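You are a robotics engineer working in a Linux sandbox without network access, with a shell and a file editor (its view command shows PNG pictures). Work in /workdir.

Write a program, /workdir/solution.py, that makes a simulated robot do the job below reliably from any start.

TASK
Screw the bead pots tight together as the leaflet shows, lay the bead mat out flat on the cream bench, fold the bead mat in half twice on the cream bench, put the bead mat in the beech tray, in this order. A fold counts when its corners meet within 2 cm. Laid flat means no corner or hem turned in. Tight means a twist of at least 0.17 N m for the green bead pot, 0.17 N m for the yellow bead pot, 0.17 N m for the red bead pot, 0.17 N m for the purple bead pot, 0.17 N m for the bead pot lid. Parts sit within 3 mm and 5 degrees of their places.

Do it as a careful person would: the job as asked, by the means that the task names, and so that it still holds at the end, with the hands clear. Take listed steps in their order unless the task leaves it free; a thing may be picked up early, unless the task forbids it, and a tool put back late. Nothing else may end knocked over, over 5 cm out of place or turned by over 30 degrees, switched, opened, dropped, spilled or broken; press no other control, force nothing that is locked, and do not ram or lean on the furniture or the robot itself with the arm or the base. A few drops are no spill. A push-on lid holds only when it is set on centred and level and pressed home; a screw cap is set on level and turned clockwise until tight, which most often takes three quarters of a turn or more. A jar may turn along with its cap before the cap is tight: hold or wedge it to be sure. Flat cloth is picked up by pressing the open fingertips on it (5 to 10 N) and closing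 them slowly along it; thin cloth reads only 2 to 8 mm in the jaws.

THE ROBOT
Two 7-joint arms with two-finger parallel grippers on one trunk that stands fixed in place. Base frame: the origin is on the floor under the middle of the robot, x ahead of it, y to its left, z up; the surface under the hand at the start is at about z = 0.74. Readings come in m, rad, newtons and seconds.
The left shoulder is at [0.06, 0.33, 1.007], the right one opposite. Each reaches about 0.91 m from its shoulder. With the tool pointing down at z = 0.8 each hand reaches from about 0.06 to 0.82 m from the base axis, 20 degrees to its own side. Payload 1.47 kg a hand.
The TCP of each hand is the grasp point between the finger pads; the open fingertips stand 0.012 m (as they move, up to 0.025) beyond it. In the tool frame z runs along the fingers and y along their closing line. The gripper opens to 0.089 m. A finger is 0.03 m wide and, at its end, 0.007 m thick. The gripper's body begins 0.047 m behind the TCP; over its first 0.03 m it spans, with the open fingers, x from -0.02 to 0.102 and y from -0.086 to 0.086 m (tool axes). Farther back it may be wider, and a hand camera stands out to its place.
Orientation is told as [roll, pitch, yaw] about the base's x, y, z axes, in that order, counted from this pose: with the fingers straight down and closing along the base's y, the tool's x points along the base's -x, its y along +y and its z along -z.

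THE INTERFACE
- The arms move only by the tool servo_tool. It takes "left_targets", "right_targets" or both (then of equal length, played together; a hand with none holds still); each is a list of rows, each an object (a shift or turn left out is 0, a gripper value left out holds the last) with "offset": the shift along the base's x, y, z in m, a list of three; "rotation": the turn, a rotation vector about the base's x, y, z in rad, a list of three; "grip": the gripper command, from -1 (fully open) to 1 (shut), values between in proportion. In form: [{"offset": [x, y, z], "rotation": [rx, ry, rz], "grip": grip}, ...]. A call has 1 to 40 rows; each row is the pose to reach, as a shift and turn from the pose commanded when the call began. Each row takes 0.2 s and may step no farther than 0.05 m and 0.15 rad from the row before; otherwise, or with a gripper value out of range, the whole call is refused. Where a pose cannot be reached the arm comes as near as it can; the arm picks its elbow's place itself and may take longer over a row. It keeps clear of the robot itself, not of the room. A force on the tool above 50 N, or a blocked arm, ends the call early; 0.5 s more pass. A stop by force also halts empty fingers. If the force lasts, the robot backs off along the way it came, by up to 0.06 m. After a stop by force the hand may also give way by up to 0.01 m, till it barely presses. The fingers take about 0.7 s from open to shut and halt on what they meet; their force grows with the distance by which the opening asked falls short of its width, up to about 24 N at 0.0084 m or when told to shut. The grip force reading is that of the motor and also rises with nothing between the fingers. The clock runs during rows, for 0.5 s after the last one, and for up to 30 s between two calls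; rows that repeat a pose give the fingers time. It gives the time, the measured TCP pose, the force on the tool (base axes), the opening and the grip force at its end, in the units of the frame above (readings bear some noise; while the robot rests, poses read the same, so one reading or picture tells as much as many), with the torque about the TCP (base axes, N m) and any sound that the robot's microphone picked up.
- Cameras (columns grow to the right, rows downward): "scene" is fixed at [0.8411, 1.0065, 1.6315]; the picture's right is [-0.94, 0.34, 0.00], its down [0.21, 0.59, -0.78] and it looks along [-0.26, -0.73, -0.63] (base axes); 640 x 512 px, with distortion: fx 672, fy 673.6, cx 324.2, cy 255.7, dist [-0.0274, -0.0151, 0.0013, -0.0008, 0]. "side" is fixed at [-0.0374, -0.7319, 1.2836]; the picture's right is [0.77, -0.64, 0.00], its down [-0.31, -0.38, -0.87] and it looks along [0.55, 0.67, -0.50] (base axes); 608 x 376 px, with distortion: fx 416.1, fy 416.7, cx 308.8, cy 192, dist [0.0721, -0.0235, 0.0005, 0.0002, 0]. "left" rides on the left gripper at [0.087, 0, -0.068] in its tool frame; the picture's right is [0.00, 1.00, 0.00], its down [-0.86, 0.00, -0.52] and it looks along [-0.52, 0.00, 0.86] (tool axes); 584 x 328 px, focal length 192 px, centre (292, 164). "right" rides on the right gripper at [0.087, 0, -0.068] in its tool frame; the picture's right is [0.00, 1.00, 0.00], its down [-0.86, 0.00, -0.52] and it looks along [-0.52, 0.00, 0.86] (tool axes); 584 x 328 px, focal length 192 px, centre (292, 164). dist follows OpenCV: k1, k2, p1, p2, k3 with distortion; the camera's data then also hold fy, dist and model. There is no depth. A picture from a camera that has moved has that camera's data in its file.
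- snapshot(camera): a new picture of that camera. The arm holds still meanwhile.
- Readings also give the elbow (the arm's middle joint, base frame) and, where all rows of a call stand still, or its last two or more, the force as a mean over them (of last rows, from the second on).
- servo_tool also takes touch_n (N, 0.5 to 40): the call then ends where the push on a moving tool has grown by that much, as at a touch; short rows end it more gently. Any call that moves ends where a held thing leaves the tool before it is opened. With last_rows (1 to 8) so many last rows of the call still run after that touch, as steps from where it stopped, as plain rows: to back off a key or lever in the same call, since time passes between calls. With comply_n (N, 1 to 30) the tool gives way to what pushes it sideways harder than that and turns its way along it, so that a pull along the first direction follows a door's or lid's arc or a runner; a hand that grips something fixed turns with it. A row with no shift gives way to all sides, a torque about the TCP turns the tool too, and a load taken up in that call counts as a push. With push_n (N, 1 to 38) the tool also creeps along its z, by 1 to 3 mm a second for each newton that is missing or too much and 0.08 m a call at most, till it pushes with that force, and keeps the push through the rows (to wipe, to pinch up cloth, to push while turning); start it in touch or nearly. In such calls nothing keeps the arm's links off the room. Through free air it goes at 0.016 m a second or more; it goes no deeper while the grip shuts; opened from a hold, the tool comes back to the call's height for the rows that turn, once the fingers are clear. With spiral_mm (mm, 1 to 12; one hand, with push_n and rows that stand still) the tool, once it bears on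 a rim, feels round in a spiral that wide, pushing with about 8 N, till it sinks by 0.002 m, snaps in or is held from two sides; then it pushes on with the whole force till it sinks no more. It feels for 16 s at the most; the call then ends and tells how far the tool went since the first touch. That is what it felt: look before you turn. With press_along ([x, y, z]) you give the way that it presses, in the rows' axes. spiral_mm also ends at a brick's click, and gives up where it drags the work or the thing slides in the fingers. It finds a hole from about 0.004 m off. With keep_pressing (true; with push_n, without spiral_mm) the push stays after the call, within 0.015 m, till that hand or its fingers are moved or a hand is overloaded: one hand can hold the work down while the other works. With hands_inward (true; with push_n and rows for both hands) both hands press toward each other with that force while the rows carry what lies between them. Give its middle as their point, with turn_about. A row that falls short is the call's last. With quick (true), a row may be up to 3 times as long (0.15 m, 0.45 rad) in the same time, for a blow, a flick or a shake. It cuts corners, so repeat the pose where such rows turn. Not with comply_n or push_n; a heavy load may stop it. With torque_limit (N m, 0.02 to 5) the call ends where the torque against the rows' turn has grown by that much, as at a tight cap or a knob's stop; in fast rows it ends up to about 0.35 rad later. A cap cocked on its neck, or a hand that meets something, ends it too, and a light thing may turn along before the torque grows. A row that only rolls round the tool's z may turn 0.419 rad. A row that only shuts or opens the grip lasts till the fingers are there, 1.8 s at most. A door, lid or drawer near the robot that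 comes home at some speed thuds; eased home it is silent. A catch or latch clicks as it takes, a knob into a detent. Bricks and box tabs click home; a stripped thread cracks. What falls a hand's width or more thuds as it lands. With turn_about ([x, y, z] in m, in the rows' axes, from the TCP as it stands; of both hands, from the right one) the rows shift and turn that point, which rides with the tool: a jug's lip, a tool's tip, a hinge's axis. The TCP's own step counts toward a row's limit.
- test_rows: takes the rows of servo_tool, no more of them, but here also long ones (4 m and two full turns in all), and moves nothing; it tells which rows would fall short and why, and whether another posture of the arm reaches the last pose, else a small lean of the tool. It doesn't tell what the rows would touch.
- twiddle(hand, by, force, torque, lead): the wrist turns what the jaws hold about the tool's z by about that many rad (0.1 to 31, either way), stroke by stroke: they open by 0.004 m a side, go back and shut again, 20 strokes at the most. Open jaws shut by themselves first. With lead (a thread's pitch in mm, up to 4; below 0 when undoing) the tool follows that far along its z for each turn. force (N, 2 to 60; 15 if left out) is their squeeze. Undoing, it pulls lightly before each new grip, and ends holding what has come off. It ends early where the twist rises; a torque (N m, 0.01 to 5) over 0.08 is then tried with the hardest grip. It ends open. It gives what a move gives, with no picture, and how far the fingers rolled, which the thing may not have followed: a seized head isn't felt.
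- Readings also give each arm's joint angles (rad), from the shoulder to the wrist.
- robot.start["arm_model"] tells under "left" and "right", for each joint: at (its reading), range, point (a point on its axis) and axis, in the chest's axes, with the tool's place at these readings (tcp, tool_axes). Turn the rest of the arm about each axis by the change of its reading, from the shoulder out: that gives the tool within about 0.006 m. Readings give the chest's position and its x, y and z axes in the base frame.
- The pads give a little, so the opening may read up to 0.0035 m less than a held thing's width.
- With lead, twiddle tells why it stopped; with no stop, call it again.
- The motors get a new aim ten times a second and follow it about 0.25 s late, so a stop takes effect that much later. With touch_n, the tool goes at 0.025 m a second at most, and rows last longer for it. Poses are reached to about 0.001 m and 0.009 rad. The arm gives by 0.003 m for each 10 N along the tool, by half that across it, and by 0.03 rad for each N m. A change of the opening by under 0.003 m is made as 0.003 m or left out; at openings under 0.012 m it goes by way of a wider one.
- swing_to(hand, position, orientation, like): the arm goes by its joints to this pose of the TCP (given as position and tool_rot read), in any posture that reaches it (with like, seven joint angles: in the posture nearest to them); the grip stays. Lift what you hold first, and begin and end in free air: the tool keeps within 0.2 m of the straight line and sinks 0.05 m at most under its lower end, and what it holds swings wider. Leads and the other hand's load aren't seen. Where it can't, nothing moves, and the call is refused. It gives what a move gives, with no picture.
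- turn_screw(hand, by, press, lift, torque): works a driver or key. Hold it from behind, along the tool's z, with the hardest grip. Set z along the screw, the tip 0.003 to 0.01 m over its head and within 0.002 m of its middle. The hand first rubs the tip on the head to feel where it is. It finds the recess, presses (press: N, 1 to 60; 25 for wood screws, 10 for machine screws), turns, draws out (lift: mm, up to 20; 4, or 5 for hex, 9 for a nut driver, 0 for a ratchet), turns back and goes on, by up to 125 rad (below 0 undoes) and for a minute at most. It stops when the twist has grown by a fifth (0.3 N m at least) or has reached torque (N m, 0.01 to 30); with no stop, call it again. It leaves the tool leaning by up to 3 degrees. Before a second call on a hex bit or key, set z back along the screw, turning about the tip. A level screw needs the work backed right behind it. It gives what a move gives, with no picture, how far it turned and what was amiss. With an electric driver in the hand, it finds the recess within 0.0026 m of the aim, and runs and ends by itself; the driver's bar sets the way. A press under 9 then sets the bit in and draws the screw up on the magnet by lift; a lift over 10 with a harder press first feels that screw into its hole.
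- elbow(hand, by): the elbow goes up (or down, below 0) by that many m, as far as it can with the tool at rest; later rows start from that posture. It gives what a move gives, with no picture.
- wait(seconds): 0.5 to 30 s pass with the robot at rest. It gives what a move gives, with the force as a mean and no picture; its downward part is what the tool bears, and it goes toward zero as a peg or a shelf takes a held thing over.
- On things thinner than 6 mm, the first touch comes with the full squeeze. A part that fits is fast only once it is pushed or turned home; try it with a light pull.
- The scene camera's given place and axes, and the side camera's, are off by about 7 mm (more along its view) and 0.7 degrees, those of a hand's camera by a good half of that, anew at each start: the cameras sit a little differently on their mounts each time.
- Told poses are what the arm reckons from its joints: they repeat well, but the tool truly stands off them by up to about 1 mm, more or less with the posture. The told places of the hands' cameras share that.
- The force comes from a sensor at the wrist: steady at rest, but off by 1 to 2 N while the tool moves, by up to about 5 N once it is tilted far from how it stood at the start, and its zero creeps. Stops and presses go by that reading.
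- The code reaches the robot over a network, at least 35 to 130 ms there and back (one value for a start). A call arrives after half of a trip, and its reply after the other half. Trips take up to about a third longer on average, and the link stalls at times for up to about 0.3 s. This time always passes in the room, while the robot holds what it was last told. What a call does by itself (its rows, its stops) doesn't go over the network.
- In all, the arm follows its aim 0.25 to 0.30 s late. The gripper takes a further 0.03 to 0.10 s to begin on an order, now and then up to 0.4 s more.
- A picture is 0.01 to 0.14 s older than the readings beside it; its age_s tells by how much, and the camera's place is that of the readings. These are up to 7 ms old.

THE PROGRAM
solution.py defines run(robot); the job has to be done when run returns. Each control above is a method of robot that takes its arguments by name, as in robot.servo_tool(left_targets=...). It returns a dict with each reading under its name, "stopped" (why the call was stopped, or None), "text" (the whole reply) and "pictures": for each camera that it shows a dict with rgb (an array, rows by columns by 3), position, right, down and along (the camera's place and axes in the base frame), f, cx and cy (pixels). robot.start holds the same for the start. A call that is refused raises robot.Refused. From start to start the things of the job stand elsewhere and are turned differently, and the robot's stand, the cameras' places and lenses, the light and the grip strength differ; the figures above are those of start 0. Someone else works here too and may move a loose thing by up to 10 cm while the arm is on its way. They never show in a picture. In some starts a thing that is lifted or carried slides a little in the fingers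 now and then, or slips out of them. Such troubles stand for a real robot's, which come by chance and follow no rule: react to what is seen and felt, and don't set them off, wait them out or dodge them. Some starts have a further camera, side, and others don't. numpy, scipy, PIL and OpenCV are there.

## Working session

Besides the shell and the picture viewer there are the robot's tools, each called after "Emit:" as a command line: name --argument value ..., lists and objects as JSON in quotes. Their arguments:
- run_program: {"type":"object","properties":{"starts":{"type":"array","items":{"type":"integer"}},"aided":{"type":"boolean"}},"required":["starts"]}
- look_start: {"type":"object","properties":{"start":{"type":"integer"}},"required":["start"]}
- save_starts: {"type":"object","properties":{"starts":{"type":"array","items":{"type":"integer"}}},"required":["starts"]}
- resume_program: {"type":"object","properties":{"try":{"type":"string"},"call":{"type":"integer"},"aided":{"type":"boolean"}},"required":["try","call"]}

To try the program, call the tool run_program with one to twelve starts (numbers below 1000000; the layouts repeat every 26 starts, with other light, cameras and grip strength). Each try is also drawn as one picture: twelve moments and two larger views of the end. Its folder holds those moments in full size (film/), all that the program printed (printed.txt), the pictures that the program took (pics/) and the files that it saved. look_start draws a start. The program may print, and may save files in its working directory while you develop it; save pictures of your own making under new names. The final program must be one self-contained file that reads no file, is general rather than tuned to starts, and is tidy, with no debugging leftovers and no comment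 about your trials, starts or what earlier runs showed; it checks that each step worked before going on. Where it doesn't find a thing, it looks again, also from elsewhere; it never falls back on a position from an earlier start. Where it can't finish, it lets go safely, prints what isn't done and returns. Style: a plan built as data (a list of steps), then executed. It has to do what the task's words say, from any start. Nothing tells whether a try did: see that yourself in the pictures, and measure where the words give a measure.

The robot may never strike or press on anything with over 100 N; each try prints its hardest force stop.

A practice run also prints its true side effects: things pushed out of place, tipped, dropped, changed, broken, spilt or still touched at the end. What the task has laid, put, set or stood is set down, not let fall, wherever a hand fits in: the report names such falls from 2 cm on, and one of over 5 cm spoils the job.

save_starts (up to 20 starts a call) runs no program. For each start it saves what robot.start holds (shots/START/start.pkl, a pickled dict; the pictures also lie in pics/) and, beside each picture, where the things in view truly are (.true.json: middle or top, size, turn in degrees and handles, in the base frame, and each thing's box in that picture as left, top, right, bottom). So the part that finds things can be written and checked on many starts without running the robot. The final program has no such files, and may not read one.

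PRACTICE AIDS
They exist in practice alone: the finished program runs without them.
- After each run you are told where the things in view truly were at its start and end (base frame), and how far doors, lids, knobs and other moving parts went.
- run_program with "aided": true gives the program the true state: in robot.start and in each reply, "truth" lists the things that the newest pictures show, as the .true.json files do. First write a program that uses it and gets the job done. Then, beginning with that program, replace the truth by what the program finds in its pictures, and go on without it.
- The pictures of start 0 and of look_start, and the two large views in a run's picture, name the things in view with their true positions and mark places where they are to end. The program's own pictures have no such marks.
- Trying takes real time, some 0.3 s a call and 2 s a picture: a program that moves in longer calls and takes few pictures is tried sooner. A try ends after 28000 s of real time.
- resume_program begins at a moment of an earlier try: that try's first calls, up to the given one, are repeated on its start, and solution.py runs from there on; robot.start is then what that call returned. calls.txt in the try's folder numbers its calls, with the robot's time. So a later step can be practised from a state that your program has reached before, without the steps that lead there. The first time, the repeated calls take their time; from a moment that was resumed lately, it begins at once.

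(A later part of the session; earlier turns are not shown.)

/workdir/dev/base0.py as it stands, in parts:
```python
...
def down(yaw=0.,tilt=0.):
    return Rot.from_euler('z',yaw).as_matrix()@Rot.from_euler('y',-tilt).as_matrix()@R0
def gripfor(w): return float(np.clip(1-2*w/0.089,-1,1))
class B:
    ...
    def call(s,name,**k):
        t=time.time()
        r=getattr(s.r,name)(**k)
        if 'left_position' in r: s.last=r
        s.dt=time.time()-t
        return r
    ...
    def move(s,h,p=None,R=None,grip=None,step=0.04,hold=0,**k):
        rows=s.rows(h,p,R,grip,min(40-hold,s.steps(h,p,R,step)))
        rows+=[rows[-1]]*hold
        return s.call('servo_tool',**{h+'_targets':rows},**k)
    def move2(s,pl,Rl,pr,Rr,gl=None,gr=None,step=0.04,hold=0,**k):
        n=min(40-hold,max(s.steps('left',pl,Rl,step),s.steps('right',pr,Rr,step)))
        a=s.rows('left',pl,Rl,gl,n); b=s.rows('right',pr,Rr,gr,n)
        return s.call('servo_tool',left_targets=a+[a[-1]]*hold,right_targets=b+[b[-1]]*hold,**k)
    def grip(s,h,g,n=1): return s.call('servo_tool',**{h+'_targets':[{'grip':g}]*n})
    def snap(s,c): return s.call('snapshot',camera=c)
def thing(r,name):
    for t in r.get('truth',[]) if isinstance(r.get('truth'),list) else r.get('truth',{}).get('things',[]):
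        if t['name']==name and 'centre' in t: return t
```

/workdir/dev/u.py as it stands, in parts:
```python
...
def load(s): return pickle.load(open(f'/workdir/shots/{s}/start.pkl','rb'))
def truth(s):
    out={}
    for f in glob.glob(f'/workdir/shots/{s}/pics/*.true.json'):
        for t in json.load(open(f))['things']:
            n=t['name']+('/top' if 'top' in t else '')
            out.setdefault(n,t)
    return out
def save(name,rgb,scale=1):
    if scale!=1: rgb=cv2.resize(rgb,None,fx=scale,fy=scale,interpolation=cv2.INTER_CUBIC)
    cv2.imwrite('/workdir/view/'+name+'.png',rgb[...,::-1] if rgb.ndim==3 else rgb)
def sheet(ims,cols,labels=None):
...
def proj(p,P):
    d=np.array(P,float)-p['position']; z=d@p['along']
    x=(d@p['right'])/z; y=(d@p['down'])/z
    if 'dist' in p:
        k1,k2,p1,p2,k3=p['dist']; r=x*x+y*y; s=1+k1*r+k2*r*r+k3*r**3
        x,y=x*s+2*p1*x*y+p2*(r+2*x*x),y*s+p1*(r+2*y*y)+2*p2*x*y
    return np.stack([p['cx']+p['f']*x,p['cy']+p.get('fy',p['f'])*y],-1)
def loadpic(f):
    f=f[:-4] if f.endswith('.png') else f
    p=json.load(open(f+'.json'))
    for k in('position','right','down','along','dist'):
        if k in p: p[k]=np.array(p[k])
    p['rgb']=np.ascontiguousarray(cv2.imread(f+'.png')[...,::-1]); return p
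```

View /workdir/view/a.png

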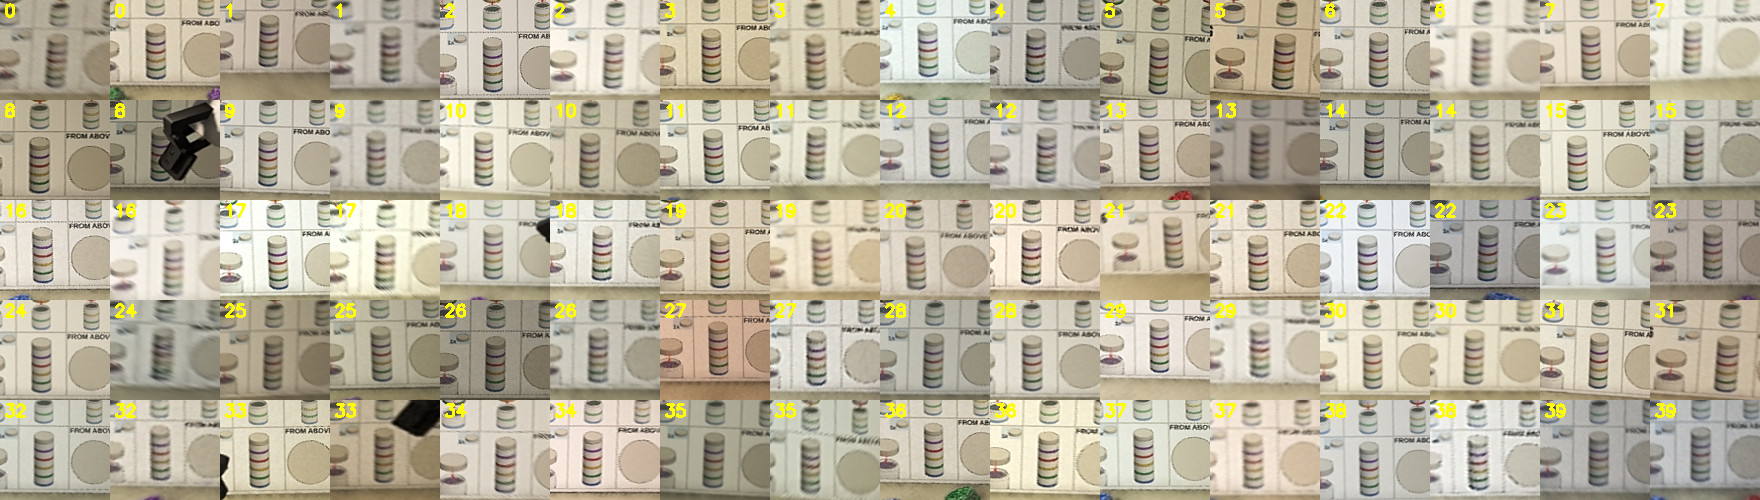

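```bash
cd /workdir; cat >> dev/base0.py <<'E'
def brief(b,tag,h):
    r=b.last
    print(f"{tag} t={r['time_s']:.1f} p={r[h+'_position']} rot={r[h+'_tool_rot']} F={r[h+'_ft_force']} T={r[h+'_ft_torque']} o={r[h+'_opening']} ff={r[h+'_finger_force']} {(r['stopped'] or '')[:90]}")
def tr(b,cam,*names):
    r=b.snap(cam); out=[]
    for n in names:
        t=thing(r,n) or thing(b.snap('scene'),n) or thing(b.snap('side'),n)
        out.append(t and (t['name'][:4],t['centre'],t['yaw'],t['tilt']))
    print('      ',out)
    return out
E
cat > solution.py <<'E'
exec(open('/workdir/dev/base0.py').read())
def run(robot):
    b=B(robot)
    G=np.array(thing(robot.start,'green bead pot')['centre']); Bl=np.array(thing(robot.start,'blue bead pot')['centre'])
    h='left'; N=('green bead pot','blue bead pot')
    b.move2([.45,.15,.95],down(1.5),[.35,-.4,1.0],None)
    for k in range(3):
        b.move(h,[G[0],G[1],.83],down(2.),gripfor(.07),hold=1)
        b.move(h,[G[0],G[1],.768],down(2.),step=.02,hold=2); brief(b,'at',h)
        b.grip(h,1.0); brief(b,'shut',h)
        for z in (.773,.778,.788,.80,.812):
            b.move(h,[G[0],G[1],z],down(2.),step=.004); brief(b,'up',h)
            if b.last['left_opening']<.04: break
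        t=tr(b,h,*N); G=np.array(t[0][1])
        if b.last['left_opening']>.04: break
    b.move(h,[Bl[0],Bl[1],.812],down(5.),step=.03,hold=2)
    b.move(h,[Bl[0],Bl[1],.803],down(5.),step=.03,hold=2); brief(b,'over blue',h); tr(b,h,*N)
    b.move(h,[Bl[0],Bl[1],.785],down(5.),step=.002,touch_n=3); brief(b,'touch',h); tr(b,h,*N)
    def turn(a,n,**k):
        b.call('servo_tool',left_targets=[{'rotation':[0,0,-a*i/n]} for i in range(1,n+1)],**k)
    turn(4.5,15,push_n=8,torque_limit=.15); brief(b,'turn',h); tr(b,h,*N)
    b.call('servo_tool',left_targets=[{}]*3,push_n=1); brief(b,'ease',h)
    b.grip(h,gripfor(.064)); brief(b,'open',h)
    turn(-3.6,9); brief(b,'back',h)
    b.grip(h,1); brief(b,'shut',h)
    for k in range(4):
        turn(.4,3,push_n=15); brief(b,'turn15',h); tr(b,h,*N)
    for p in (25,32,38):
        b.call('servo_tool',left_targets=[{}]*4,push_n=p); brief(b,f'press{p}',h)
        turn(.3,4,push_n=p); brief(b,f'turn{p}',h); tr(b,h,*N)
    for k in range(6):
        turn(-.06,2,push_n=38); brief(b,f'undo',h); tr(b,h,*N)
    b.call('servo_tool',left_targets=[{}]*3,push_n=1); brief(b,'ease',h)
E
```

```text
(no output)
```

Emit:
run_program --starts '[5]' --aided true

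```text
start 5: the program ran to its end; ended at 57 s after 51 calls; force stops 0; side effects: bm pot blue is still touched; picture: runs/007_start5/film.png
truly, at the start (base frame, m): blue bead pot middle [0.638, 0.153, 0.756], turned -109.0 degrees; green bead pot middle [0.578, -0.086, 0.756], turned -146.0 degrees; yellow bead pot middle [0.689, 0.062, 0.756], turned -84.0 degrees; red bead pot middle [0.68, -0.05, 0.756], turned 56.0 degrees; purple bead pot middle [0.627, -0.207, 0.756], turned 16.0 degrees; bead pot lid middle [0.676, 0.235, 0.747], turned -96.0 degrees; bead mat middle [0.501, 0.263, 0.758], its own corners [[0.486, 0.387, 0.765], [0.543, 0.294, 0.741], [0.506, 0.221, 0.778], [0.516, 0.294, 0.783]], 24% lying open; cream bench top [0.687, -0.04, 0.74], turned -90.0 degrees; beech tray top [0.54, -0.404, 0.745], turned -82.0 degrees; beech tray middle [0.54, -0.404, 0.752], turned -82.0 degrees
truly, at the end (base frame, m): blue bead pot middle [0.644, 0.152, 0.755], turned -41.0 degrees; green bead pot middle [0.587, -0.065, 0.756], turned -125.0 degrees; yellow bead pot middle [0.689, 0.062, 0.756], turned -84.0 degrees; red bead pot middle [0.68, -0.05, 0.756], turned 56.0 degrees; purple bead pot middle [0.627, -0.207, 0.756], turned 16.0 degrees; bead pot lid middle [0.676, 0.235, 0.747], turned -96.0 degrees; bead mat middle [0.501, 0.263, 0.758], its own corners [[0.486, 0.387, 0.765], [0.543, 0.294, 0.741], [0.506, 0.221, 0.778], [0.516, 0.294, 0.783]], 24% lying open; cream bench top [0.687, -0.04, 0.74], turned -90.0 degrees; beech tray top [0.54, -0.404, 0.745], turned -82.0 degrees; bead pot leaflet middle [0.863, -0.074, 0.873], turned -95.0 degrees; beech tray middle [0.54, -0.404, 0.752], turned -82.0 degrees
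('blue', [0.643, 0.149, 0.755], -15.0, 0)]
press25 t=41.4 p=[0.6456, 0.1484, 0.7958] rot=[0.005, 0.012, 2.526] F=[-7.5, -0.4, 25.9] T=[0.21, 0.54, 0.11] o=0.0 ff=17.1 
turn25 t=42.9 p=[0.6484, 0.1488, 0.7959] rot=[-0.004, 0.014, 2.231] F=[-2.3, 0.1, 24.5] T=[0.26, 0.35, 0.17] o=0.0 ff=16.5 
       [('gree', [0.587, -0.065, 0.756], -125.0, 0), ('blue', [0.648, 0.152, 0.755], -22.0, 0)]
press32 t=44.4 p=[0.6485, 0.1487, 0.7957] rot=[-0.002, 0.009, 2.229] F=[-6.3, 1.1, 32.3] T=[0.42, 0.46, 0.15] o=0.0 ff=17.2 
turn32 t=45.9 p=[0.6492, 0.1477, 0.7957] rot=[-0.012, 0.011, 1.935] F=[-5.3, 0.0, 31.7] T=[0.4, 0.34, 0.23] o=0.0 ff=16.7 
       [('gree', [0.587, -0.065, 0.756], -125.0, 0), ('blue', [0.652, 0.152, 0.755], -25.0, 0)]
press38 t=47.4 p=[0.6492, 0.1476, 0.7957] rot=[-0.014, 0.01, 1.934] F=[-8.0, 0.8, 39.0] T=[0.51, 0.41, 0.21] o=0.0 ff=17.5 
turn38 t=48.8 p=[0.6518, 0.1473, 0.7959] rot=[-0.022, 0.005, 1.637] F=[-3.3, -0.2, 36.2] T=[0.28, 0.18, 0.32] o=0.0 ff=17.0 
       [('gree', [0.587, -0.065, 0.756], -125.0, 0), ('blue', [0.656, 0.151, 0.755], -41.0, 0)]
undo t=49.9 p=[0.6522, 0.1475, 0.7958] rot=[-0.025, 0.01, 1.681] F=[-2.6, 0.8, 37.6] T=[0.49, 0.18, -0.18] o=0.0 ff=17.1 
       [('gree', [0.587, -0.065, 0.756], -125.0, 0), ('blue', [0.656, 0.151, 0.755], -41.0, 0)]
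undo t=51.0 p=[0.653, 0.1476, 0.7957] rot=[-0.024, 0.011, 1.738] F=[-0.2, 0.6, 36.3] T=[0.42, 0.17, -0.21] o=0.0 ff=17.8 
       [('gree', [0.587, -0.065, 0.756], -125.0, 0), ('blue', [0.656, 0.151, 0.755], -41.0, 0)]
undo t=52.1 p=[0.6539, 0.1478, 0.7955] rot=[-0.023, 0.01, 1.794] F=[0.0, 0.9, 37.5] T=[0.46, 0.15, -0.2] o=0.0 ff=16.9 
       [('gree', [0.587, -0.065, 0.756], -125.0, 0), ('blue', [0.656, 0.151, 0.755], -41.0, 0)]
undo t=53.2 p=[0.6548, 0.1482, 0.7959] rot=[-0.028, 0.018, 1.861] F=[0.5, 0.2, 37.3] T=[0.55, 0.2, -0.15] o=0.0 ff=16.5 
       [('gree', [0.587, -0.065, 0.756], -125.0, 0), ('blue', [0.656, 0.151, 0.755], -41.0, 0)]
undo t=54.3 p=[0.6553, 0.1483, 0.796] rot=[-0.032, 0.018, 1.915] F=[2.6, 1.2, 37.7] T=[0.49, 0.19, -0.21] o=0.0 ff=17.4 
       [('gree', [0.587, -0.065, 0.756], -125.0, 0), ('blue', [0.656, 0.151, 0.755], -41.0, 0)]
undo t=55.4 p=[0.6564, 0.1489, 0.7959] rot=[-0.028, 0.014, 1.978] F=[3.9, 0.8, 36.2] T=[0.51, 0.15, -0.22] o=0.0 ff=16.6 
       [('gree', [0.587, -0.065, 0.756], -125.0, 0), ('blue', [0.656, 0.151, 0.755], -41.0, 0)]
ease t=56.8 p=[0.6455, 0.1499, 0.7957] rot=[0.0, 0.005, 1.983] F=[2.0, -0.1, 8.4] T=[0.14, 0.04, -0.02] o=0.0 ff=17.3
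```

```bash
cd /workdir; cat runs/007*/printed.txt | cut -c1-230 | head -34
```

```text
at t=8.6 p=[0.5782, -0.0859, 0.7671] rot=[0.0, 0.001, 2.002] F=[0.0, 0.0, -0.2] T=[0.0, 0.01, 0.01] o=0.0701 ff=0.0 
shut t=10.4 p=[0.5782, -0.086, 0.7672] rot=[-0.002, 0.001, 2.002] F=[-0.3, -0.1, -0.2] T=[0.01, -0.02, 0.02] o=0.0499 ff=22.5 
up t=11.4 p=[0.578, -0.0857, 0.7733] rot=[0.0, 0.001, 2.002] F=[-0.1, -0.1, -0.8] T=[0.01, -0.03, 0.0] o=0.0496 ff=22.9 
up t=12.4 p=[0.5775, -0.0862, 0.7781] rot=[0.0, 0.001, 2.002] F=[0.1, 0.3, -0.5] T=[-0.06, 0.01, 0.01] o=0.0496 ff=22.8 
up t=13.6 p=[0.5786, -0.0862, 0.7881] rot=[0.0, 0.0, 2.002] F=[0.3, 0.1, -1.0] T=[-0.02, 0.04, 0.0] o=0.0496 ff=22.1 
up t=14.8 p=[0.5781, -0.0859, 0.7996] rot=[0.0, 0.0, 1.993] F=[0.1, 0.1, -1.0] T=[0.0, 0.03, 0.0] o=0.0496 ff=22.5 
up t=16.2 p=[0.5775, -0.0863, 0.8123] rot=[0.0, 0.002, 2.0] F=[0.4, -0.1, -1.3] T=[0.0, 0.06, 0.01] o=0.0496 ff=22.6 
       [('gree', [0.577, -0.087, 0.801], -146.0, 0), ('blue', [0.638, 0.153, 0.756], -109.0, 0)]
over blue t=22.4 p=[0.6379, 0.1532, 0.8028] rot=[0.0, -0.002, -1.285] F=[0.6, 0.0, -0.2] T=[-0.03, 0.08, 0.01] o=0.0 ff=19.0 
       [('gree', [0.587, -0.065, 0.756], -125.0, 0), ('blue', [0.638, 0.153, 0.756], -109.0, 0)]
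touch t=24.3 p=[0.6386, 0.153, 0.7961] rot=[0.0, -0.002, -1.286] F=[0.2, 0.4, 0.5] T=[-0.04, 0.04, 0.0] o=0.0 ff=18.8 stopped in row 6 (left hand): the force on the tool changed by as much as was asked; the c
       [('gree', [0.587, -0.065, 0.756], -125.0, 0), ('blue', [0.639, 0.153, 0.755], -109.0, 0)]
turn t=28.1 p=[0.6404, 0.1526, 0.7957] rot=[-0.002, -0.004, 0.497] F=[1.3, -0.7, 6.9] T=[-0.08, 0.11, -0.02] o=0.0 ff=16.8 
       [('gree', [0.587, -0.065, 0.756], -125.0, 0), ('blue', [0.639, 0.152, 0.755], 14.0, 0)]
ease t=29.4 p=[0.6385, 0.153, 0.7957] rot=[0.0, -0.002, 0.499] F=[0.9, -0.3, 2.8] T=[0.02, -0.02, -0.01] o=0.0 ff=17.1 
open t=30.8 p=[0.6381, 0.1531, 0.7936] rot=[-0.002, 0.004, 0.499] F=[0.2, -0.1, -0.3] T=[0.01, 0.04, 0.01] o=0.0639 ff=0.0 
back t=33.2 p=[0.6382, 0.1527, 0.794] rot=[0.001, -0.002, -2.174] F=[0.2, 0.2, 0.0] T=[-0.03, 0.03, 0.01] o=0.0639 ff=0.0 
shut t=34.4 p=[0.6385, 0.1528, 0.7961] rot=[-0.001, 0.002, -2.184] F=[-0.8, 0.0, 3.2] T=[0.01, 0.07, 0.0] o=0.0 ff=17.9 
turn15 t=35.9 p=[0.6416, 0.1505, 0.7962] rot=[0.009, 0.006, -2.557] F=[0.2, 0.1, 0.4] T=[0.0, 0.08, 0.0] o=0.0 ff=18.8 stopped in row 3 (left hand): the held thing left the tool; the commanded pose is now the 
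       [('gree', [0.587, -0.065, 0.756], -125.0, 0), ('blue', [0.639, 0.139, 0.755], 2.0, 0)]
turn15 t=37.2 p=[0.646, 0.149, 0.796] rot=[0.014, 0.012, -2.957] F=[0.7, -0.8, 12.6] T=[-0.1, 0.22, 0.05] o=0.0 ff=16.8 
       [('gree', [0.587, -0.065, 0.756], -125.0, 0), ('blue', [0.641, 0.141, 0.755], -5.0, 0)]
turn15 t=38.5 p=[0.6466, 0.15, 0.7961] rot=[0.012, 0.014, 2.925] F=[0.9, -0.4, 15.6] T=[0.11, 0.22, 0.09] o=0.0 ff=17.2 
       [('gree', [0.587, -0.065, 0.756], -125.0, 0), ('blue', [0.642, 0.147, 0.755], -11.0, 0)]
turn15 t=39.9 p=[0.6454, 0.1484, 0.796] rot=[0.004, 0.015, 2.525] F=[-1.7, -1.3, 15.1] T=[0.11, 0.27, 0.12] o=0.0 ff=17.5 
       [('gree', [0.587, -0.065, 0.756], -125.0, 0), ('blue', [0.643, 0.149, 0.755], -15.0, 0)]
press25 t=41.4 p=[0.6456, 0.1484, 0.7958] rot=[0.005, 0.012, 2.526] F=[-7.5, -0.4, 25.9] T=[0.21, 0.54, 0.11] o=0.0 ff=17.1 
turn25 t=42.9 p=[0.6484, 0.1488, 0.7959] rot=[-0.004, 0.014, 2.231] F=[-2.3, 0.1, 24.5] T=[0.26, 0.35, 0.17] o=0.0 ff=16.5 
       [('gree', [0.587, -0.065, 0.756], -125.0, 0), ('blue', [0.648, 0.152, 0.755], -22.0, 0)]
press32 t=44.4 p=[0.6485, 0.1487, 0.7957] rot=[-0.002, 0.009, 2.229] F=[-6.3, 1.1, 32.3] T=[0.42, 0.46, 0.15] o=0.0 ff=17.2 
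turn32 t=45.9 p=[0.6492, 0.1477, 0.7957] rot=[-0.012, 0.011, 1.935] F=[-5.3, 0.0, 31.7] T=[0.4, 0.34, 0.23] o=0.0 ff=16.7 
       [('gree', [0.587, -0.065, 0.756], -125.0, 0), ('blue', [0.652, 0.152, 0.755], -25.0, 0)]
press38 t=47.4 p=[0.6492, 0.1476, 0.7957] rot=[-0.014, 0.01, 1.934] F=[-8.0, 0.8, 39.0] T=[0.51, 0.41, 0.21] o=0.0 ff=17.5 
turn38 t=48.8 p=[0.6518, 0.1473, 0.7959] rot=[-0.022, 0.005, 1.637] F=[-3.3, -0.2, 36.2] T=[0.28, 0.18, 0.32] o=0.0 ff=17.0 
```

```bash
mkdir -p /workdir/dev/src; cd /workdir/dev; cat > src/00_head.py <<'E'
"""Screw the bead pots into a tower, lay the bead mat flat, fold it twice, put it in the tray."""
import math
from dataclasses import dataclass, replace

import cv2
import numpy as np
from scipy import ndimage, optimize
from scipy.spatial.transform import Rotation

BENCH_Z = 0.74
SIDES = ("left", "right")
SHOULDER = {"left": np.array([0.06, 0.33, 1.007]), "right": np.array([0.06, -0.33, 1.007])}
OUTWARD = {"left": 1.0, "right": -1.0}
FULL_OPENING = 0.0888


class Trouble(Exception):
    """A step could not be finished."""


def unit(v):
    v = np.asarray(v, float)
    return v / max(np.linalg.norm(v), 1e-9)


def dist(a, b):
    return float(np.linalg.norm(np.asarray(a, float) - np.asarray(b, float)))


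def heading(v):
    return math.atan2(v[1], v[0])


def toward(angle):
    return np.array([math.cos(angle), math.sin(angle)])


def wrap(angle):
    return (angle + math.pi) % math.tau - math.pi


def above(xy, height):
    """The point (or points) at a height over the bench."""
    xy = np.asarray(xy, float)[..., :2]
    return np.concatenate([xy, np.broadcast_to(BENCH_Z + np.asarray(height), xy.shape[:-1])[..., None]], -1)


E
cat > src/10_motion.py <<'E'
# ---------------------------------------------------------------- moving the arms

TOOL_DOWN = np.diag([-1.0, 1.0, -1.0])


@dataclass(frozen=True)
class Pose:
    """A place of the TCP. Yaw is not wrapped; a positive pitch raises the hand's camera."""
    at: np.ndarray
    yaw: float
    pitch: float = 0.0
    width: float = None

    @property
    def axes(self):
        return Rotation.from_euler("yz", [self.pitch, self.yaw]).as_matrix() @ TOOL_DOWN

    def moved(self, dx=0.0, dy=0.0, dz=0.0, **changes):
        return replace(self, at=self.at + (dx, dy, dz), **changes)


def tip_length(width):
    """How far the fingertips stand beyond the TCP at an opening."""
    return math.sqrt(0.055 ** 2 - (0.0355 - (FULL_OPENING - width) / 2) ** 2) - 0.030


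def grip_value(width):
    return float(np.clip(1 - 2 * width / FULL_OPENING, -1, 1))


def spare_reach(side, pose):
    """How much the arm could still stretch at a pose."""
    along = pose.axes[:, 2]
    out = pose.at - 0.247 * along - SHOULDER[side]
    across = out - (out @ along) * along
    return 0.645 - np.linalg.norm(out - 0.076 * unit(across))


def bearing(side, xy):
    return heading(np.asarray(xy)[:2] - SHOULDER[side][:2])


def yaw_range(side, xy):
    """The yaws that the wrist takes with ease over a place, lowest first."""
    ahead = bearing(side, xy)
    ends = ahead + OUTWARD[side] * np.array([0.0, 5.5])
    return float(ends.min()), float(ends.max())


def yaws_like(side, xy, yaw, period=math.tau):
    low, high = yaw_range(side, xy)
    first = low + (yaw - low) % period
    return [float(y) for y in np.arange(first, high + 1e-9, period)]


class Arms:
    """The robot's controls in terms of absolute poses."""

    def __init__(self, robot):
        self.robot = robot
        self.now = robot.start

    def call(self, control, **arguments):
        self.now = getattr(self.robot, control)(**arguments)
        return self.now["stopped"]

    def read(self, side, name):
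        return np.array(self.now[f"{side}_{name}"], float)

    def at(self, side):
        return self.read(side, "position")

    def opening(self, side):
        return float(self.read(side, "opening"))

    def axes(self, side):
        return Rotation.from_euler("xyz", self.read(side, "tool_rot")).as_matrix() @ TOOL_DOWN

    def pose(self, side):
        axes = self.axes(side)
        yaw = heading(axes[:, 1]) - math.pi / 2
        rough = OUTWARD[side] * (self.read(side, "joint angles")[6] + math.pi)
        pitch = math.atan2(-axes[:2, 2] @ toward(yaw), -axes[2, 2])
        return Pose(self.at(side), rough + wrap(yaw - rough), pitch)

    def sampled(self, paths, step):
        """The paths of one or both hands, cut into rows of equal count."""
        last = {side: replace(self.pose(side), width=self.opening(side)) for side in paths}
        rows = {side: [] for side in paths}
        for leg in zip(*paths.values()):
            goals = dict(zip(paths, leg))
            count = max(max(1, math.ceil(dist(g.at, last[s].at) / step),
                            math.ceil(math.hypot(g.yaw - last[s].yaw, g.pitch - last[s].pitch) / 0.135))
                        for s, g in goals.items())
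            for side, goal in goals.items():
                a = last[side]
                rows[side] += [Pose(a.at + t * (goal.at - a.at), a.yaw + t * (goal.yaw - a.yaw),
                                    a.pitch + t * (goal.pitch - a.pitch), goal.width)
                               for t in np.arange(1, count + 1) / count]
                last[side] = goal
        return rows

    def follow(self, paths, step=0.04, settle=0, **options):
        """Moves through lists of poses, {side: [pose, ...]}; returns why it stopped early, if so."""
        rows = {side: poses + poses[-1:] * settle for side, poses in self.sampled(paths, step).items()}
        origin = {side: (self.at(side), self.axes(side)) for side in rows}
        while any(rows.values()):
            count = min(self.rows_in_call(poses, origin[side][1]) for side, poses in rows.items())
            targets = {f"{side}_targets": [self.row(pose, *origin[side]) for pose in poses[:count]]
                       for side, poses in rows.items()}
            stopped = self.call("servo_tool", **targets, **options)
            if stopped:
                return stopped
            origin = {side: (poses[count - 1].at, poses[count - 1].axes) for side, poses in rows.items()}
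            rows = {side: poses[count:] for side, poses in rows.items()}
        return None

    @staticmethod
    def rows_in_call(poses, axes):
        turns = [Rotation.from_matrix(pose.axes @ axes.T).magnitude() for pose in poses[:40]]
        return next((i for i, turn in enumerate(turns) if turn > 2.95), len(turns))

    @staticmethod
    def row(pose, at, axes):
        row = {"offset": (pose.at - at).tolist(),
               "rotation": Rotation.from_matrix(pose.axes @ axes.T).as_rotvec().tolist()}
        if pose.width is not None:
            row["grip"] = grip_value(pose.width)
        return row

    def go(self, side, *poses, **options):
        return self.follow({side: list(poses)}, **options)

    def go_exactly(self, side, pose, step=0.02):
        stopped = self.go(side, pose, step=step, settle=1)
        if not stopped and dist(self.at(side), pose.at) > 0.0005:
            stopped = self.go(side, pose, settle=1)
        return stopped

    def rows(self, side, rows, **options):
        return self.call("servo_tool", **{f"{side}_targets": rows}, **options)

    def grip(self, side, width):
        self.rows(side, [{"grip": grip_value(width)}])
        return self.opening(side)

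    def roll(self, side, angle, step=0.4, **options):
        """Turns the upright tool on the spot, anticlockwise from above if positive."""
        count = math.ceil(abs(angle) / step)
        return self.rows(side, [{"rotation": [0, 0, angle * (i + 1) / count]} for i in range(count)], **options)

    def ease(self, side):
        """Takes a push back, so that the arm no longer springs."""
        for _ in range(3):
            if self.read(side, "ft_force")[2] > 2.5:
                self.rows(side, [{}] * 3, push_n=1)


E
cat > build.py <<'E'
import sys,glob
src=''.join(open(f).read() for f in sorted(glob.glob('/workdir/dev/src/*.py')))
src=src.rstrip()+'\n'
for f in sys.argv[1:]: src+='\n\n'+open(f).read()
open('/workdir/solution.py','w').write(src)
compile(src,'solution.py','exec')
E
cat > aid.py <<'E'
def thing(r,name):
    for t in r.get('truth',[]):
        if t['name']==name and 'centre' in t: return t
def brief(a,tag,h):
    r=a.now
    print(f"{tag} t={r['time_s']:.1f} p={r[h+'_position']} rot={r[h+'_tool_rot']} F={r[h+'_ft_force']} T={r[h+'_ft_torque']} o={r[h+'_opening']} ff={r[h+'_finger_force']} {(r['stopped'] or '')[:70]}")
def tr(a,cam,*names,quiet=False):
    r=a.robot.snapshot(camera=cam); out=[]
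    for n in names:
        t=thing(r,n) or thing(a.robot.snapshot(camera='scene'),n) or thing(a.robot.snapshot(camera='side'),n)
        out.append(t and (t['name'][:4],t['centre'],t['yaw'],t['tilt']))
    if not quiet: print('      ',out)
    return out
E
cat > exp.py <<'E'
def run(robot):
    a=Arms(robot)
    G=np.array(thing(robot.start,'green bead pot')['centre']); Bl=np.array(thing(robot.start,'blue bead pot')['centre'])
    h='left'; N=('green bead pot','blue bead pot')
    a.follow({'left':[Pose(np.array([.45,.15,.95]),1.5)],'right':[Pose(np.array([.35,-.4,1.]),0)]})
    z=tip_length(.05)+.008
    for k in range(3):
        a.go(h,Pose(above(G,.09),2.,0,.07))
        a.go_exactly(h,Pose(above(G,z),2.))
        a.grip(h,0); brief(a,'shut',h)
        a.go(h,Pose(above(G,z+.045),2.),Pose(above(Bl,z+.045),4.8),step=.02); brief(a,'carried',h)
        t=tr(a,h,*N); G=np.array(t[0][1])
        if a.opening(h)>.04: break
        a.go(h,a.pose(h).moved(dz=.04))
    a.go_exactly(h,Pose(above(Bl,z+.036),4.8)); tr(a,h,*N)
    a.go(h,Pose(above(Bl,z+.02),4.8),step=.002,touch_n=3); brief(a,'touch',h); tr(a,h,*N)
    a.roll(h,-4.5,.3,push_n=10,torque_limit=.15); brief(a,'turn',h); tr(a,h,*N)
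    a.ease(h); brief(a,'ease',h)
    a.grip(h,.064); brief(a,'open',h)
    a.roll(h,3.6); brief(a,'back',h)
    a.grip(h,0); brief(a,'shut',h)
    for k in range(4):
        a.roll(h,-.4,.14,push_n=15); brief(a,'turn15',h); tr(a,h,*N)
    for p in (25,32,38):
        a.rows(h,[{}]*4,push_n=p); brief(a,f'press{p}',h)
        a.roll(h,-.3,.08,push_n=p); brief(a,f'turn{p}',h); tr(a,h,*N)
    for k in range(6):
        a.roll(h,.06,.03,push_n=38); brief(a,f'undo',h); tr(a,h,*N)
    a.ease(h); brief(a,'ease',h)
E
python3 build.py aid.py exp.py
```

```text
(no output)
```

Emit:
run_program --starts '[5]' --aided true

```text
start 5: the program ran to its end; ended at 52 s after 49 calls; force stops 0; side effects: bm pot blue is still touched; bm pot green is still touched; picture: runs/008_start5/film.png
truly, at the start (base frame, m): blue bead pot middle [0.638, 0.153, 0.756], turned -109.0 degrees; green bead pot middle [0.578, -0.086, 0.756], turned -146.0 degrees; yellow bead pot middle [0.689, 0.062, 0.756], turned -84.0 degrees; red bead pot middle [0.68, -0.05, 0.756], turned 56.0 degrees; purple bead pot middle [0.627, -0.207, 0.756], turned 16.0 degrees; bead pot lid middle [0.676, 0.235, 0.747], turned -96.0 degrees; bead mat middle [0.501, 0.263, 0.758], its own corners [[0.486, 0.387, 0.765], [0.543, 0.294, 0.741], [0.506, 0.221, 0.778], [0.516, 0.294, 0.783]], 24% lying open; cream bench top [0.687, -0.04, 0.74], turned -90.0 degrees; beech tray top [0.54, -0.404, 0.745], turned -82.0 degrees; beech tray middle [0.54, -0.404, 0.752], turned -82.0 degrees
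truly, at the end (base frame, m): blue bead pot middle [0.639, 0.151, 0.756], turned -143.0 degrees; green bead pot middle [0.639, 0.151, 0.782], turned -7.0 degrees; yellow bead pot middle [0.689, 0.062, 0.756], turned -84.0 degrees; red bead pot middle [0.68, -0.05, 0.756], turned 56.0 degrees; purple bead pot middle [0.627, -0.207, 0.756], turned 16.0 degrees; bead pot lid middle [0.676, 0.235, 0.747], turned -96.0 degrees; bead mat middle [0.501, 0.263, 0.758], its own corners [[0.486, 0.387, 0.765], [0.543, 0.294, 0.741], [0.506, 0.221, 0.778], [0.516, 0.294, 0.783]], 24% lying open; cream bench top [0.687, -0.04, 0.74], turned -90.0 degrees; beech tray top [0.54, -0.404, 0.745], turned -82.0 degrees; bead pot leaflet middle [0.863, -0.074, 0.873], turned -95.0 degrees; beech tray middle [0.54, -0.404, 0.752], turned -82.0 degrees
, -135.0, 0)]
press25 t=35.9 p=[0.6418, 0.1522, 0.7944] rot=[-0.007, 0.012, 2.295] F=[-6.9, 2.5, 25.6] T=[-0.06, 0.32, -0.03] o=0.0499 ff=22.8 
turn25 t=37.3 p=[0.6438, 0.1513, 0.7939] rot=[-0.01, 0.014, 2.002] F=[-3.5, 1.7, 24.9] T=[-0.14, 0.28, 0.14] o=0.0499 ff=23.0 
       [('gree', [0.643, 0.151, 0.782], 8.0, 0), ('blue', [0.643, 0.151, 0.755], -138.0, 0)]
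press32 t=38.8 p=[0.6442, 0.1512, 0.7934] rot=[-0.011, 0.014, 1.998] F=[-6.1, 2.2, 32.2] T=[-0.1, 0.49, 0.03] o=0.0499 ff=22.9 
turn32 t=40.2 p=[0.646, 0.1488, 0.7933] rot=[-0.01, 0.016, 1.702] F=[-0.9, -1.7, 29.7] T=[-0.11, 0.62, 0.2] o=0.0499 ff=23.3 
       [('gree', [0.645, 0.148, 0.782], -9.0, 0), ('blue', [0.645, 0.148, 0.755], -147.0, 0)]
press38 t=41.7 p=[0.6461, 0.1488, 0.7933] rot=[-0.01, 0.018, 1.7] F=[-6.4, -0.1, 38.1] T=[-0.1, 0.69, 0.13] o=0.0499 ff=22.6 
turn38 t=43.1 p=[0.645, 0.1501, 0.7796] rot=[-0.014, 0.003, 1.403] F=[0.0, -0.6, 21.0] T=[0.01, 0.22, 0.1] o=0.0496 ff=22.4 
       [('gree', [0.644, 0.149, 0.782], -23.0, 0), ('blue', [0.644, 0.149, 0.755], -160.0, 0)]
undo t=44.2 p=[0.6449, 0.1506, 0.7697] rot=[-0.011, 0.003, 1.454] F=[0.7, -0.4, 21.2] T=[0.06, 0.33, -0.01] o=0.0496 ff=22.8 
       [('gree', [0.644, 0.149, 0.782], -23.0, 0), ('blue', [0.644, 0.149, 0.756], -160.0, 0)]
undo t=45.4 p=[0.6454, 0.1513, 0.7673] rot=[-0.01, 0.009, 1.513] F=[-4.6, 1.9, 31.2] T=[0.02, 0.69, -0.04] o=0.0496 ff=22.7 
       [('gree', [0.645, 0.15, 0.782], -21.0, 0), ('blue', [0.645, 0.15, 0.755], -157.0, 0)]
undo t=46.5 p=[0.6465, 0.1518, 0.7669] rot=[-0.008, 0.005, 1.574] F=[-5.7, 2.9, 36.4] T=[0.01, 0.71, -0.2] o=0.0499 ff=23.1 
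       [('gree', [0.646, 0.15, 0.782], -17.0, 0), ('blue', [0.646, 0.15, 0.755], -153.0, 0)]
undo t=47.6 p=[0.6473, 0.1524, 0.7669] rot=[-0.01, 0.007, 1.627] F=[-5.4, 4.0, 37.5] T=[0.05, 0.88, -0.21] o=0.0499 ff=23.3 
       [('gree', [0.647, 0.151, 0.782], -14.0, 0), ('blue', [0.647, 0.151, 0.755], -150.0, 0)]
undo t=48.7 p=[0.6478, 0.1529, 0.7669] rot=[-0.011, 0.007, 1.693] F=[-5.0, 5.1, 38.6] T=[0.04, 0.92, -0.25] o=0.0499 ff=22.8 
       [('gree', [0.647, 0.151, 0.782], -10.0, 0), ('blue', [0.647, 0.151, 0.756], -147.0, 0)]
undo t=49.8 p=[0.6482, 0.1534, 0.7669] rot=[-0.009, 0.009, 1.752] F=[-4.8, 5.2, 38.5] T=[0.06, 0.71, -0.22] o=0.0499 ff=22.8 
       [('gree', [0.648, 0.152, 0.782], -7.0, 0), ('blue', [0.648, 0.152, 0.755], -143.0, 0)]
ease t=52.3 p=[0.6392, 0.1531, 0.7671] rot=[-0.003, 0.004, 1.757] F=[0.9, 0.3, 2.4] T=[-0.12, 0.02, 0.02] o=0.0499 ff=23.3
```

```bash
cd /workdir; cat runs/008*/printed.txt | cut -c1-200 | head -28
```

```text
shut t=9.7 p=[0.5783, -0.0856, 0.7709] rot=[0.002, 0.011, 1.998] F=[-0.1, -0.1, -0.2] T=[0.01, -0.03, 0.01] o=0.0496 ff=22.3 
carried t=15.1 p=[0.6383, 0.1529, 0.8158] rot=[0.0, -0.007, -1.483] F=[0.1, 0.1, -0.7] T=[-0.02, 0.01, 0.02] o=0.0496 ff=23.0 
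       [('gree', [0.638, 0.152, 0.8], 15.0, 1), ('blue', [0.638, 0.153, 0.756], -109.0, 0)]
       [('gree', [0.636, 0.152, 0.792], 15.0, 1), ('blue', [0.638, 0.153, 0.756], -109.0, 0)]
touch t=19.1 p=[0.6389, 0.1527, 0.8005] rot=[0.0, 0.004, -1.487] F=[0.4, 0.0, 0.0] T=[0.04, -0.04, 0.02] o=0.0496 ff=22.8 stopped in row 6 (left hand): the force on the tool changed by as much
       [('gree', [0.638, 0.152, 0.785], 14.0, 0), ('blue', [0.638, 0.152, 0.756], -110.0, 0)]
turn t=22.8 p=[0.6397, 0.1509, 0.7978] rot=[-0.002, -0.007, 0.298] F=[0.7, -1.2, 7.8] T=[0.03, 0.23, 0.05] o=0.0496 ff=22.7 
       [('gree', [0.639, 0.15, 0.783], 117.0, 0), ('blue', [0.639, 0.15, 0.756], -131.0, 0)]
ease t=24.1 p=[0.6385, 0.1522, 0.7979] rot=[0.0, -0.005, 0.3] F=[1.0, -0.5, 2.5] T=[0.0, 0.03, 0.0] o=0.0496 ff=22.5 
open t=25.1 p=[0.6382, 0.1529, 0.7961] rot=[-0.005, 0.002, 0.3] F=[0.3, 0.3, -0.4] T=[-0.05, 0.04, 0.02] o=0.0645 ff=0.2 
back t=27.6 p=[0.6387, 0.153, 0.796] rot=[0.002, -0.002, -2.383] F=[0.4, 0.2, 0.0] T=[-0.03, 0.07, 0.0] o=0.0645 ff=0.1 
shut t=29.1 p=[0.638, 0.1531, 0.7962] rot=[0.003, -0.002, -2.384] F=[0.4, -0.1, -0.4] T=[-0.02, 0.04, 0.01] o=0.0499 ff=22.9 
turn15 t=30.3 p=[0.6403, 0.1525, 0.7958] rot=[0.003, 0.007, -2.786] F=[-4.0, 0.1, 14.7] T=[0.13, 0.23, 0.04] o=0.0499 ff=22.8 
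       [('gree', [0.639, 0.152, 0.782], 94.0, 0), ('blue', [0.639, 0.152, 0.755], -134.0, 0)]
turn15 t=31.6 p=[0.6409, 0.1525, 0.7957] rot=[0.001, 0.009, 3.1] F=[-2.1, 1.0, 14.2] T=[0.06, 0.06, 0.05] o=0.0499 ff=23.0 
       [('gree', [0.64, 0.152, 0.782], 71.0, 0), ('blue', [0.64, 0.152, 0.755], -135.0, 0)]
turn15 t=33.0 p=[0.6409, 0.1526, 0.7955] rot=[0.0, 0.012, 2.704] F=[-2.0, 0.5, 14.3] T=[0.1, 0.04, 0.03] o=0.0499 ff=23.3 
       [('gree', [0.64, 0.152, 0.782], 48.0, 0), ('blue', [0.64, 0.152, 0.755], -135.0, 0)]
turn15 t=34.4 p=[0.6408, 0.1525, 0.7952] rot=[-0.005, 0.01, 2.297] F=[-1.0, 0.7, 14.1] T=[-0.09, 0.19, 0.05] o=0.0499 ff=22.8 
       [('gree', [0.64, 0.152, 0.782], 25.0, 0), ('blue', [0.64, 0.152, 0.755], -135.0, 0)]
press25 t=35.9 p=[0.6418, 0.1522, 0.7944] rot=[-0.007, 0.012, 2.295] F=[-6.9, 2.5, 25.6] T=[-0.06, 0.32, -0.03] o=0.0499 ff=22.8 
turn25 t=37.3 p=[0.6438, 0.1513, 0.7939] rot=[-0.01, 0.014, 2.002] F=[-3.5, 1.7, 24.9] T=[-0.14, 0.28, 0.14] o=0.0499 ff=23.0 
       [('gree', [0.643, 0.151, 0.782], 8.0, 0), ('blue', [0.643, 0.151, 0.755], -138.0, 0)]
press32 t=38.8 p=[0.6442, 0.1512, 0.7934] rot=[-0.011, 0.014, 1.998] F=[-6.1, 2.2, 32.2] T=[-0.1, 0.49, 0.03] o=0.0499 ff=22.9 
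turn32 t=40.2 p=[0.646, 0.1488, 0.7933] rot=[-0.01, 0.016, 1.702] F=[-0.9, -1.7, 29.7] T=[-0.11, 0.62, 0.2] o=0.0499 ff=23.3 
       [('gree', [0.645, 0.148, 0.782], -9.0, 0), ('blue', [0.645, 0.148, 0.755], -147.0, 0)]
press38 t=41.7 p=[0.6461, 0.1488, 0.7933] rot=[-0.01, 0.018, 1.7] F=[-6.4, -0.1, 38.1] T=[-0.1, 0.69, 0.13] o=0.0499 ff=22.6 
turn38 t=43.1 p=[0.645, 0.1501, 0.7796] rot=[-0.014, 0.003, 1.403] F=[0.0, -0.6, 21.0] T=[0.01, 0.22, 0.1] o=0.0496 ff=22.4 
```

```bash
cd /workdir/dev; cat > a.py <<'E'
from u import *
from scipy.spatial.transform import Rotation as Rot
def samp(p,P):
    uv=proj(p,P); h,w=p['rgb'].shape[:2]
    ok=(uv[:,0]>1)&(uv[:,0]<w-2)&(uv[:,1]>1)&(uv[:,1]<h-2)
    uv=uv[ok].round().astype(int)
    return p['rgb'][uv[:,1],uv[:,0]].astype(float)
rng=np.random.default_rng(0)
st={}
for s in range(40):
    t=truth(s); S=load(s); c=t['cream bench/top']['top']
    for cam in('left','right'):
        p=S['pictures'][cam]
        B=samp(p,np.c_[c[0]+rng.uniform(-.28,.05,2000),c[1]+rng.uniform(-.5,.5,2000),np.full(2000,.74)])
        L=np.log(B+8); ch=L-L.mean(1,keepdims=True); ref=np.median(ch,0); lum=np.median(L.mean(1))
        st.setdefault('benchrgb',[]).append(np.median(B,0))
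        for n,v in t.items():
            if n.endswith('bead pot') or n.endswith('lid') or n in('bead mat','beech tray/top'):
                cc=np.array(v.get('centre',v.get('top'))); r=.008 if 'pot' in n else .03
                z={'bead pot lid':.753,'bead mat':.765,'beech tray/top':.745}.get(n,.762)
                X=samp(p,np.c_[cc[0]+rng.uniform(-r,r,60),cc[1]+rng.uniform(-r,r,60),np.full(60,z)])
                if len(X)<50 or np.median(X.max(1))<40: continue
                L=np.log(X.mean(0)+8); d=L-L.mean()-ref
                a=(d[0]-d[1])/2**.5; b=(d[0]+d[1]-2*d[2])/6**.5
                st.setdefault(n,[]).append((np.degrees(np.arctan2(b,a)),np.hypot(a,b),L.mean()-lum))
np.set_printoptions(precision=2,suppress=True,linewidth=200)
for n,v in st.items():
    v=np.array(v)
    if 'green' in n: v[:,0]%=360
    print(n,len(v)); print(np.percentile(v,[0,5,50,95,100],axis=0).T)
# gripper outline
S=load(10); p=S['pictures']['scene']
ims=[]
for s,cam,h in((10,'scene','right'),(22,'scene','right'),(0,'side','right')):
    S=load(s); p=S['pictures'][cam]; T=np.array(S[h+'_position'])
    x,z=np.meshgrid(np.arange(.14,-.10,-.0005),np.arange(-.28,.04,.0005))
    uv=proj(p,T+np.stack([-x,0*x,-z],-1)).astype(np.float32)
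    im=cv2.remap(p['rgb'],uv[...,0],uv[...,1],cv2.INTER_CUBIC)
    for k in np.arange(-.1,.15,.02): cv2.line(im,(int((.14-k)*2000),0),(int((.14-k)*2000),640),(255,0,0) if abs(k)<1e-6 else (0,200,0),1)
    for k in np.arange(-.25,.04,.05): cv2.line(im,(0,int((k+.28)*2000)),(480,int((k+.28)*2000)),(255,0,0) if abs(k)<1e-6 else (0,200,0),1)
    ims.append(im)
save('a',sheet(ims,3))
E
python3 a.py
```

```text
benchrgb 80
[[119.   141.55 170.5  196.05 232.  ]
 [102.   123.75 155.5  181.53 213.  ]
 [ 84.    96.85 127.   157.1  175.  ]]
blue bead pot 77
[[-112.1  -111.13 -109.66 -108.62  -80.64]
 [   0.08    0.61    0.74    0.79    0.85]
 [  -1.01   -0.58   -0.39   -0.25   -0.04]]
green bead pot 79
[[168.15 174.09 177.95 181.4  182.34]
 [  0.3    0.38   0.44   0.51   0.53]
 [ -1.1   -0.88  -0.67  -0.49  -0.32]]
yellow bead pot 75
[[-78.27  77.48  80.07  83.81  84.75]
 [  0.05   0.41   0.63   0.75   0.82]
 [ -1.6   -0.55  -0.22  -0.03   0.1 ]]
red bead pot 80
[[11.91 17.34 20.24 22.49 24.13]
 [ 0.4   0.5   0.61  0.71  0.77]
 [-1.1  -0.81 -0.56 -0.33 -0.14]]
purple bead pot 74
[[-70.69 -66.66 -63.76 -59.87 -58.42]
 [  0.35   0.44   0.56   0.65   0.67]
 [ -0.61  -0.56  -0.34  -0.18  -0.04]]
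bead pot lid 76
[[-111.25 -107.82 -103.38  -98.55  -90.34]
 [   0.08    0.09    0.16    0.22    0.25]
 [  -0.02    0.09    0.42    0.6     0.73]]
bead mat 76
[[-107.17 -106.51 -105.13 -103.8  -103.44]
 [   0.59    0.62    0.72    0.82    0.85]
 [  -1.16   -1.09   -0.73   -0.44   -0.22]]
beech tray/top 59
[[51.64 54.16 57.92 61.45 61.95]
 [ 0.28  0.33  0.41  0.44  0.46]
 [-0.58 -0.55 -0.37 -0.22 -0.15]]
```

View /workdir/view/a.png

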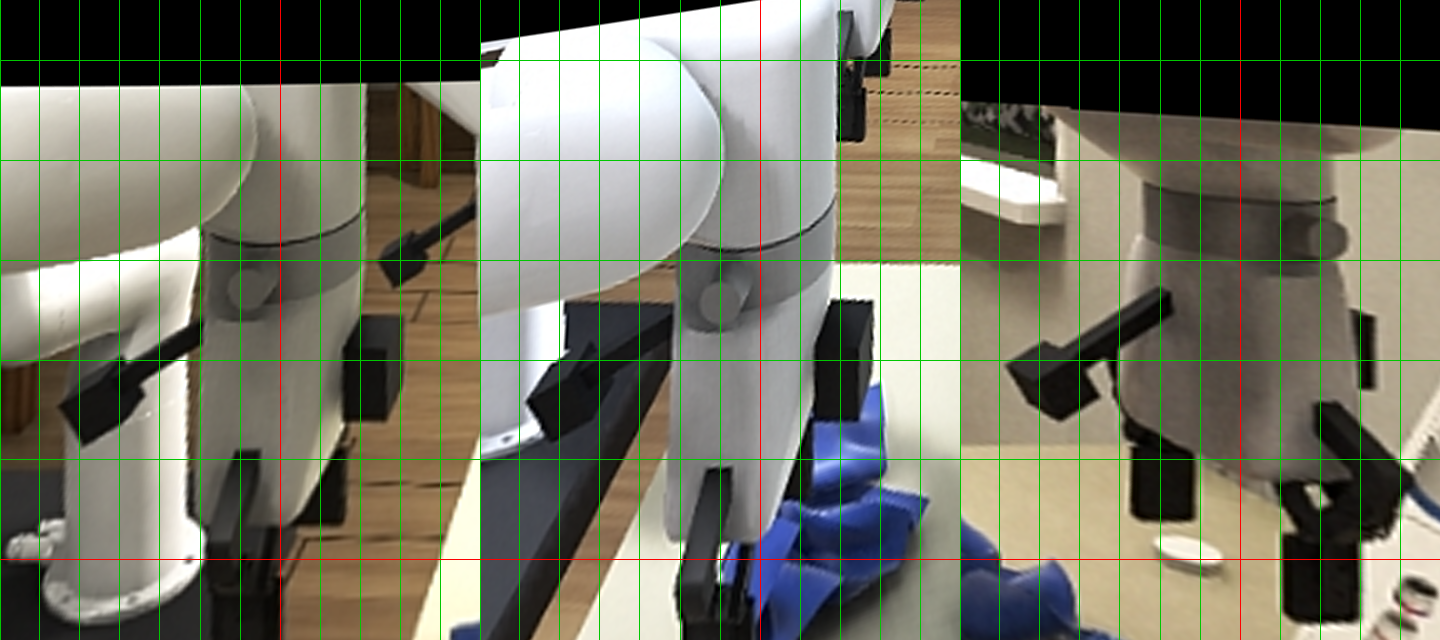

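```bash
cd /workdir/dev; cat > a.py <<'E'
from u import *
ims=[]
def tone(rgb):
    L=np.log(rgb.astype(np.float32)+8); a=(L[...,0]-L[...,1])/2**.5; b=(L[...,0]+L[...,1]-2*L[...,2])/6**.5
    return a-np.median(a),b-np.median(b),L.mean(-1)
for f,P,hue in (('003_start5/pics/002_right',(.578,-.086),178),('003_start5/pics/004_right',(.578,-.086),178),('003_start5/pics/002_right',(.627,-.207),-64),('003_start5/pics/036_right',(.689,.062),80),('003_start5/pics/002_right',(.676,.235),-103),('006_start22/pics/002_left',(.536,.145),-103)):
    p=loadpic('/workdir/runs/'+f); c=proj(p,[*P,.753]).astype(int); R=int(192*.04/np.linalg.norm(np.array([*P,.753])-p['position'])*1.25)
    a,b,l=tone(p['rgb']); s=a*np.cos(np.radians(hue))+b*np.sin(np.radians(hue))
    cr=lambda x: cv2.resize(x[max(0,c[1]-R):c[1]+R,c[0]-R:c[0]+R],(300,300),interpolation=cv2.INTER_CUBIC)
    ims.append(np.vstack([cr(p['rgb']),np.dstack([np.clip(cr(s)*(300 if hue!=-103 else 700)+50,0,255).astype(np.uint8)]*3)]))
save('a',np.hstack(ims))
E
python3 a.py
```

```text
(no output)
```

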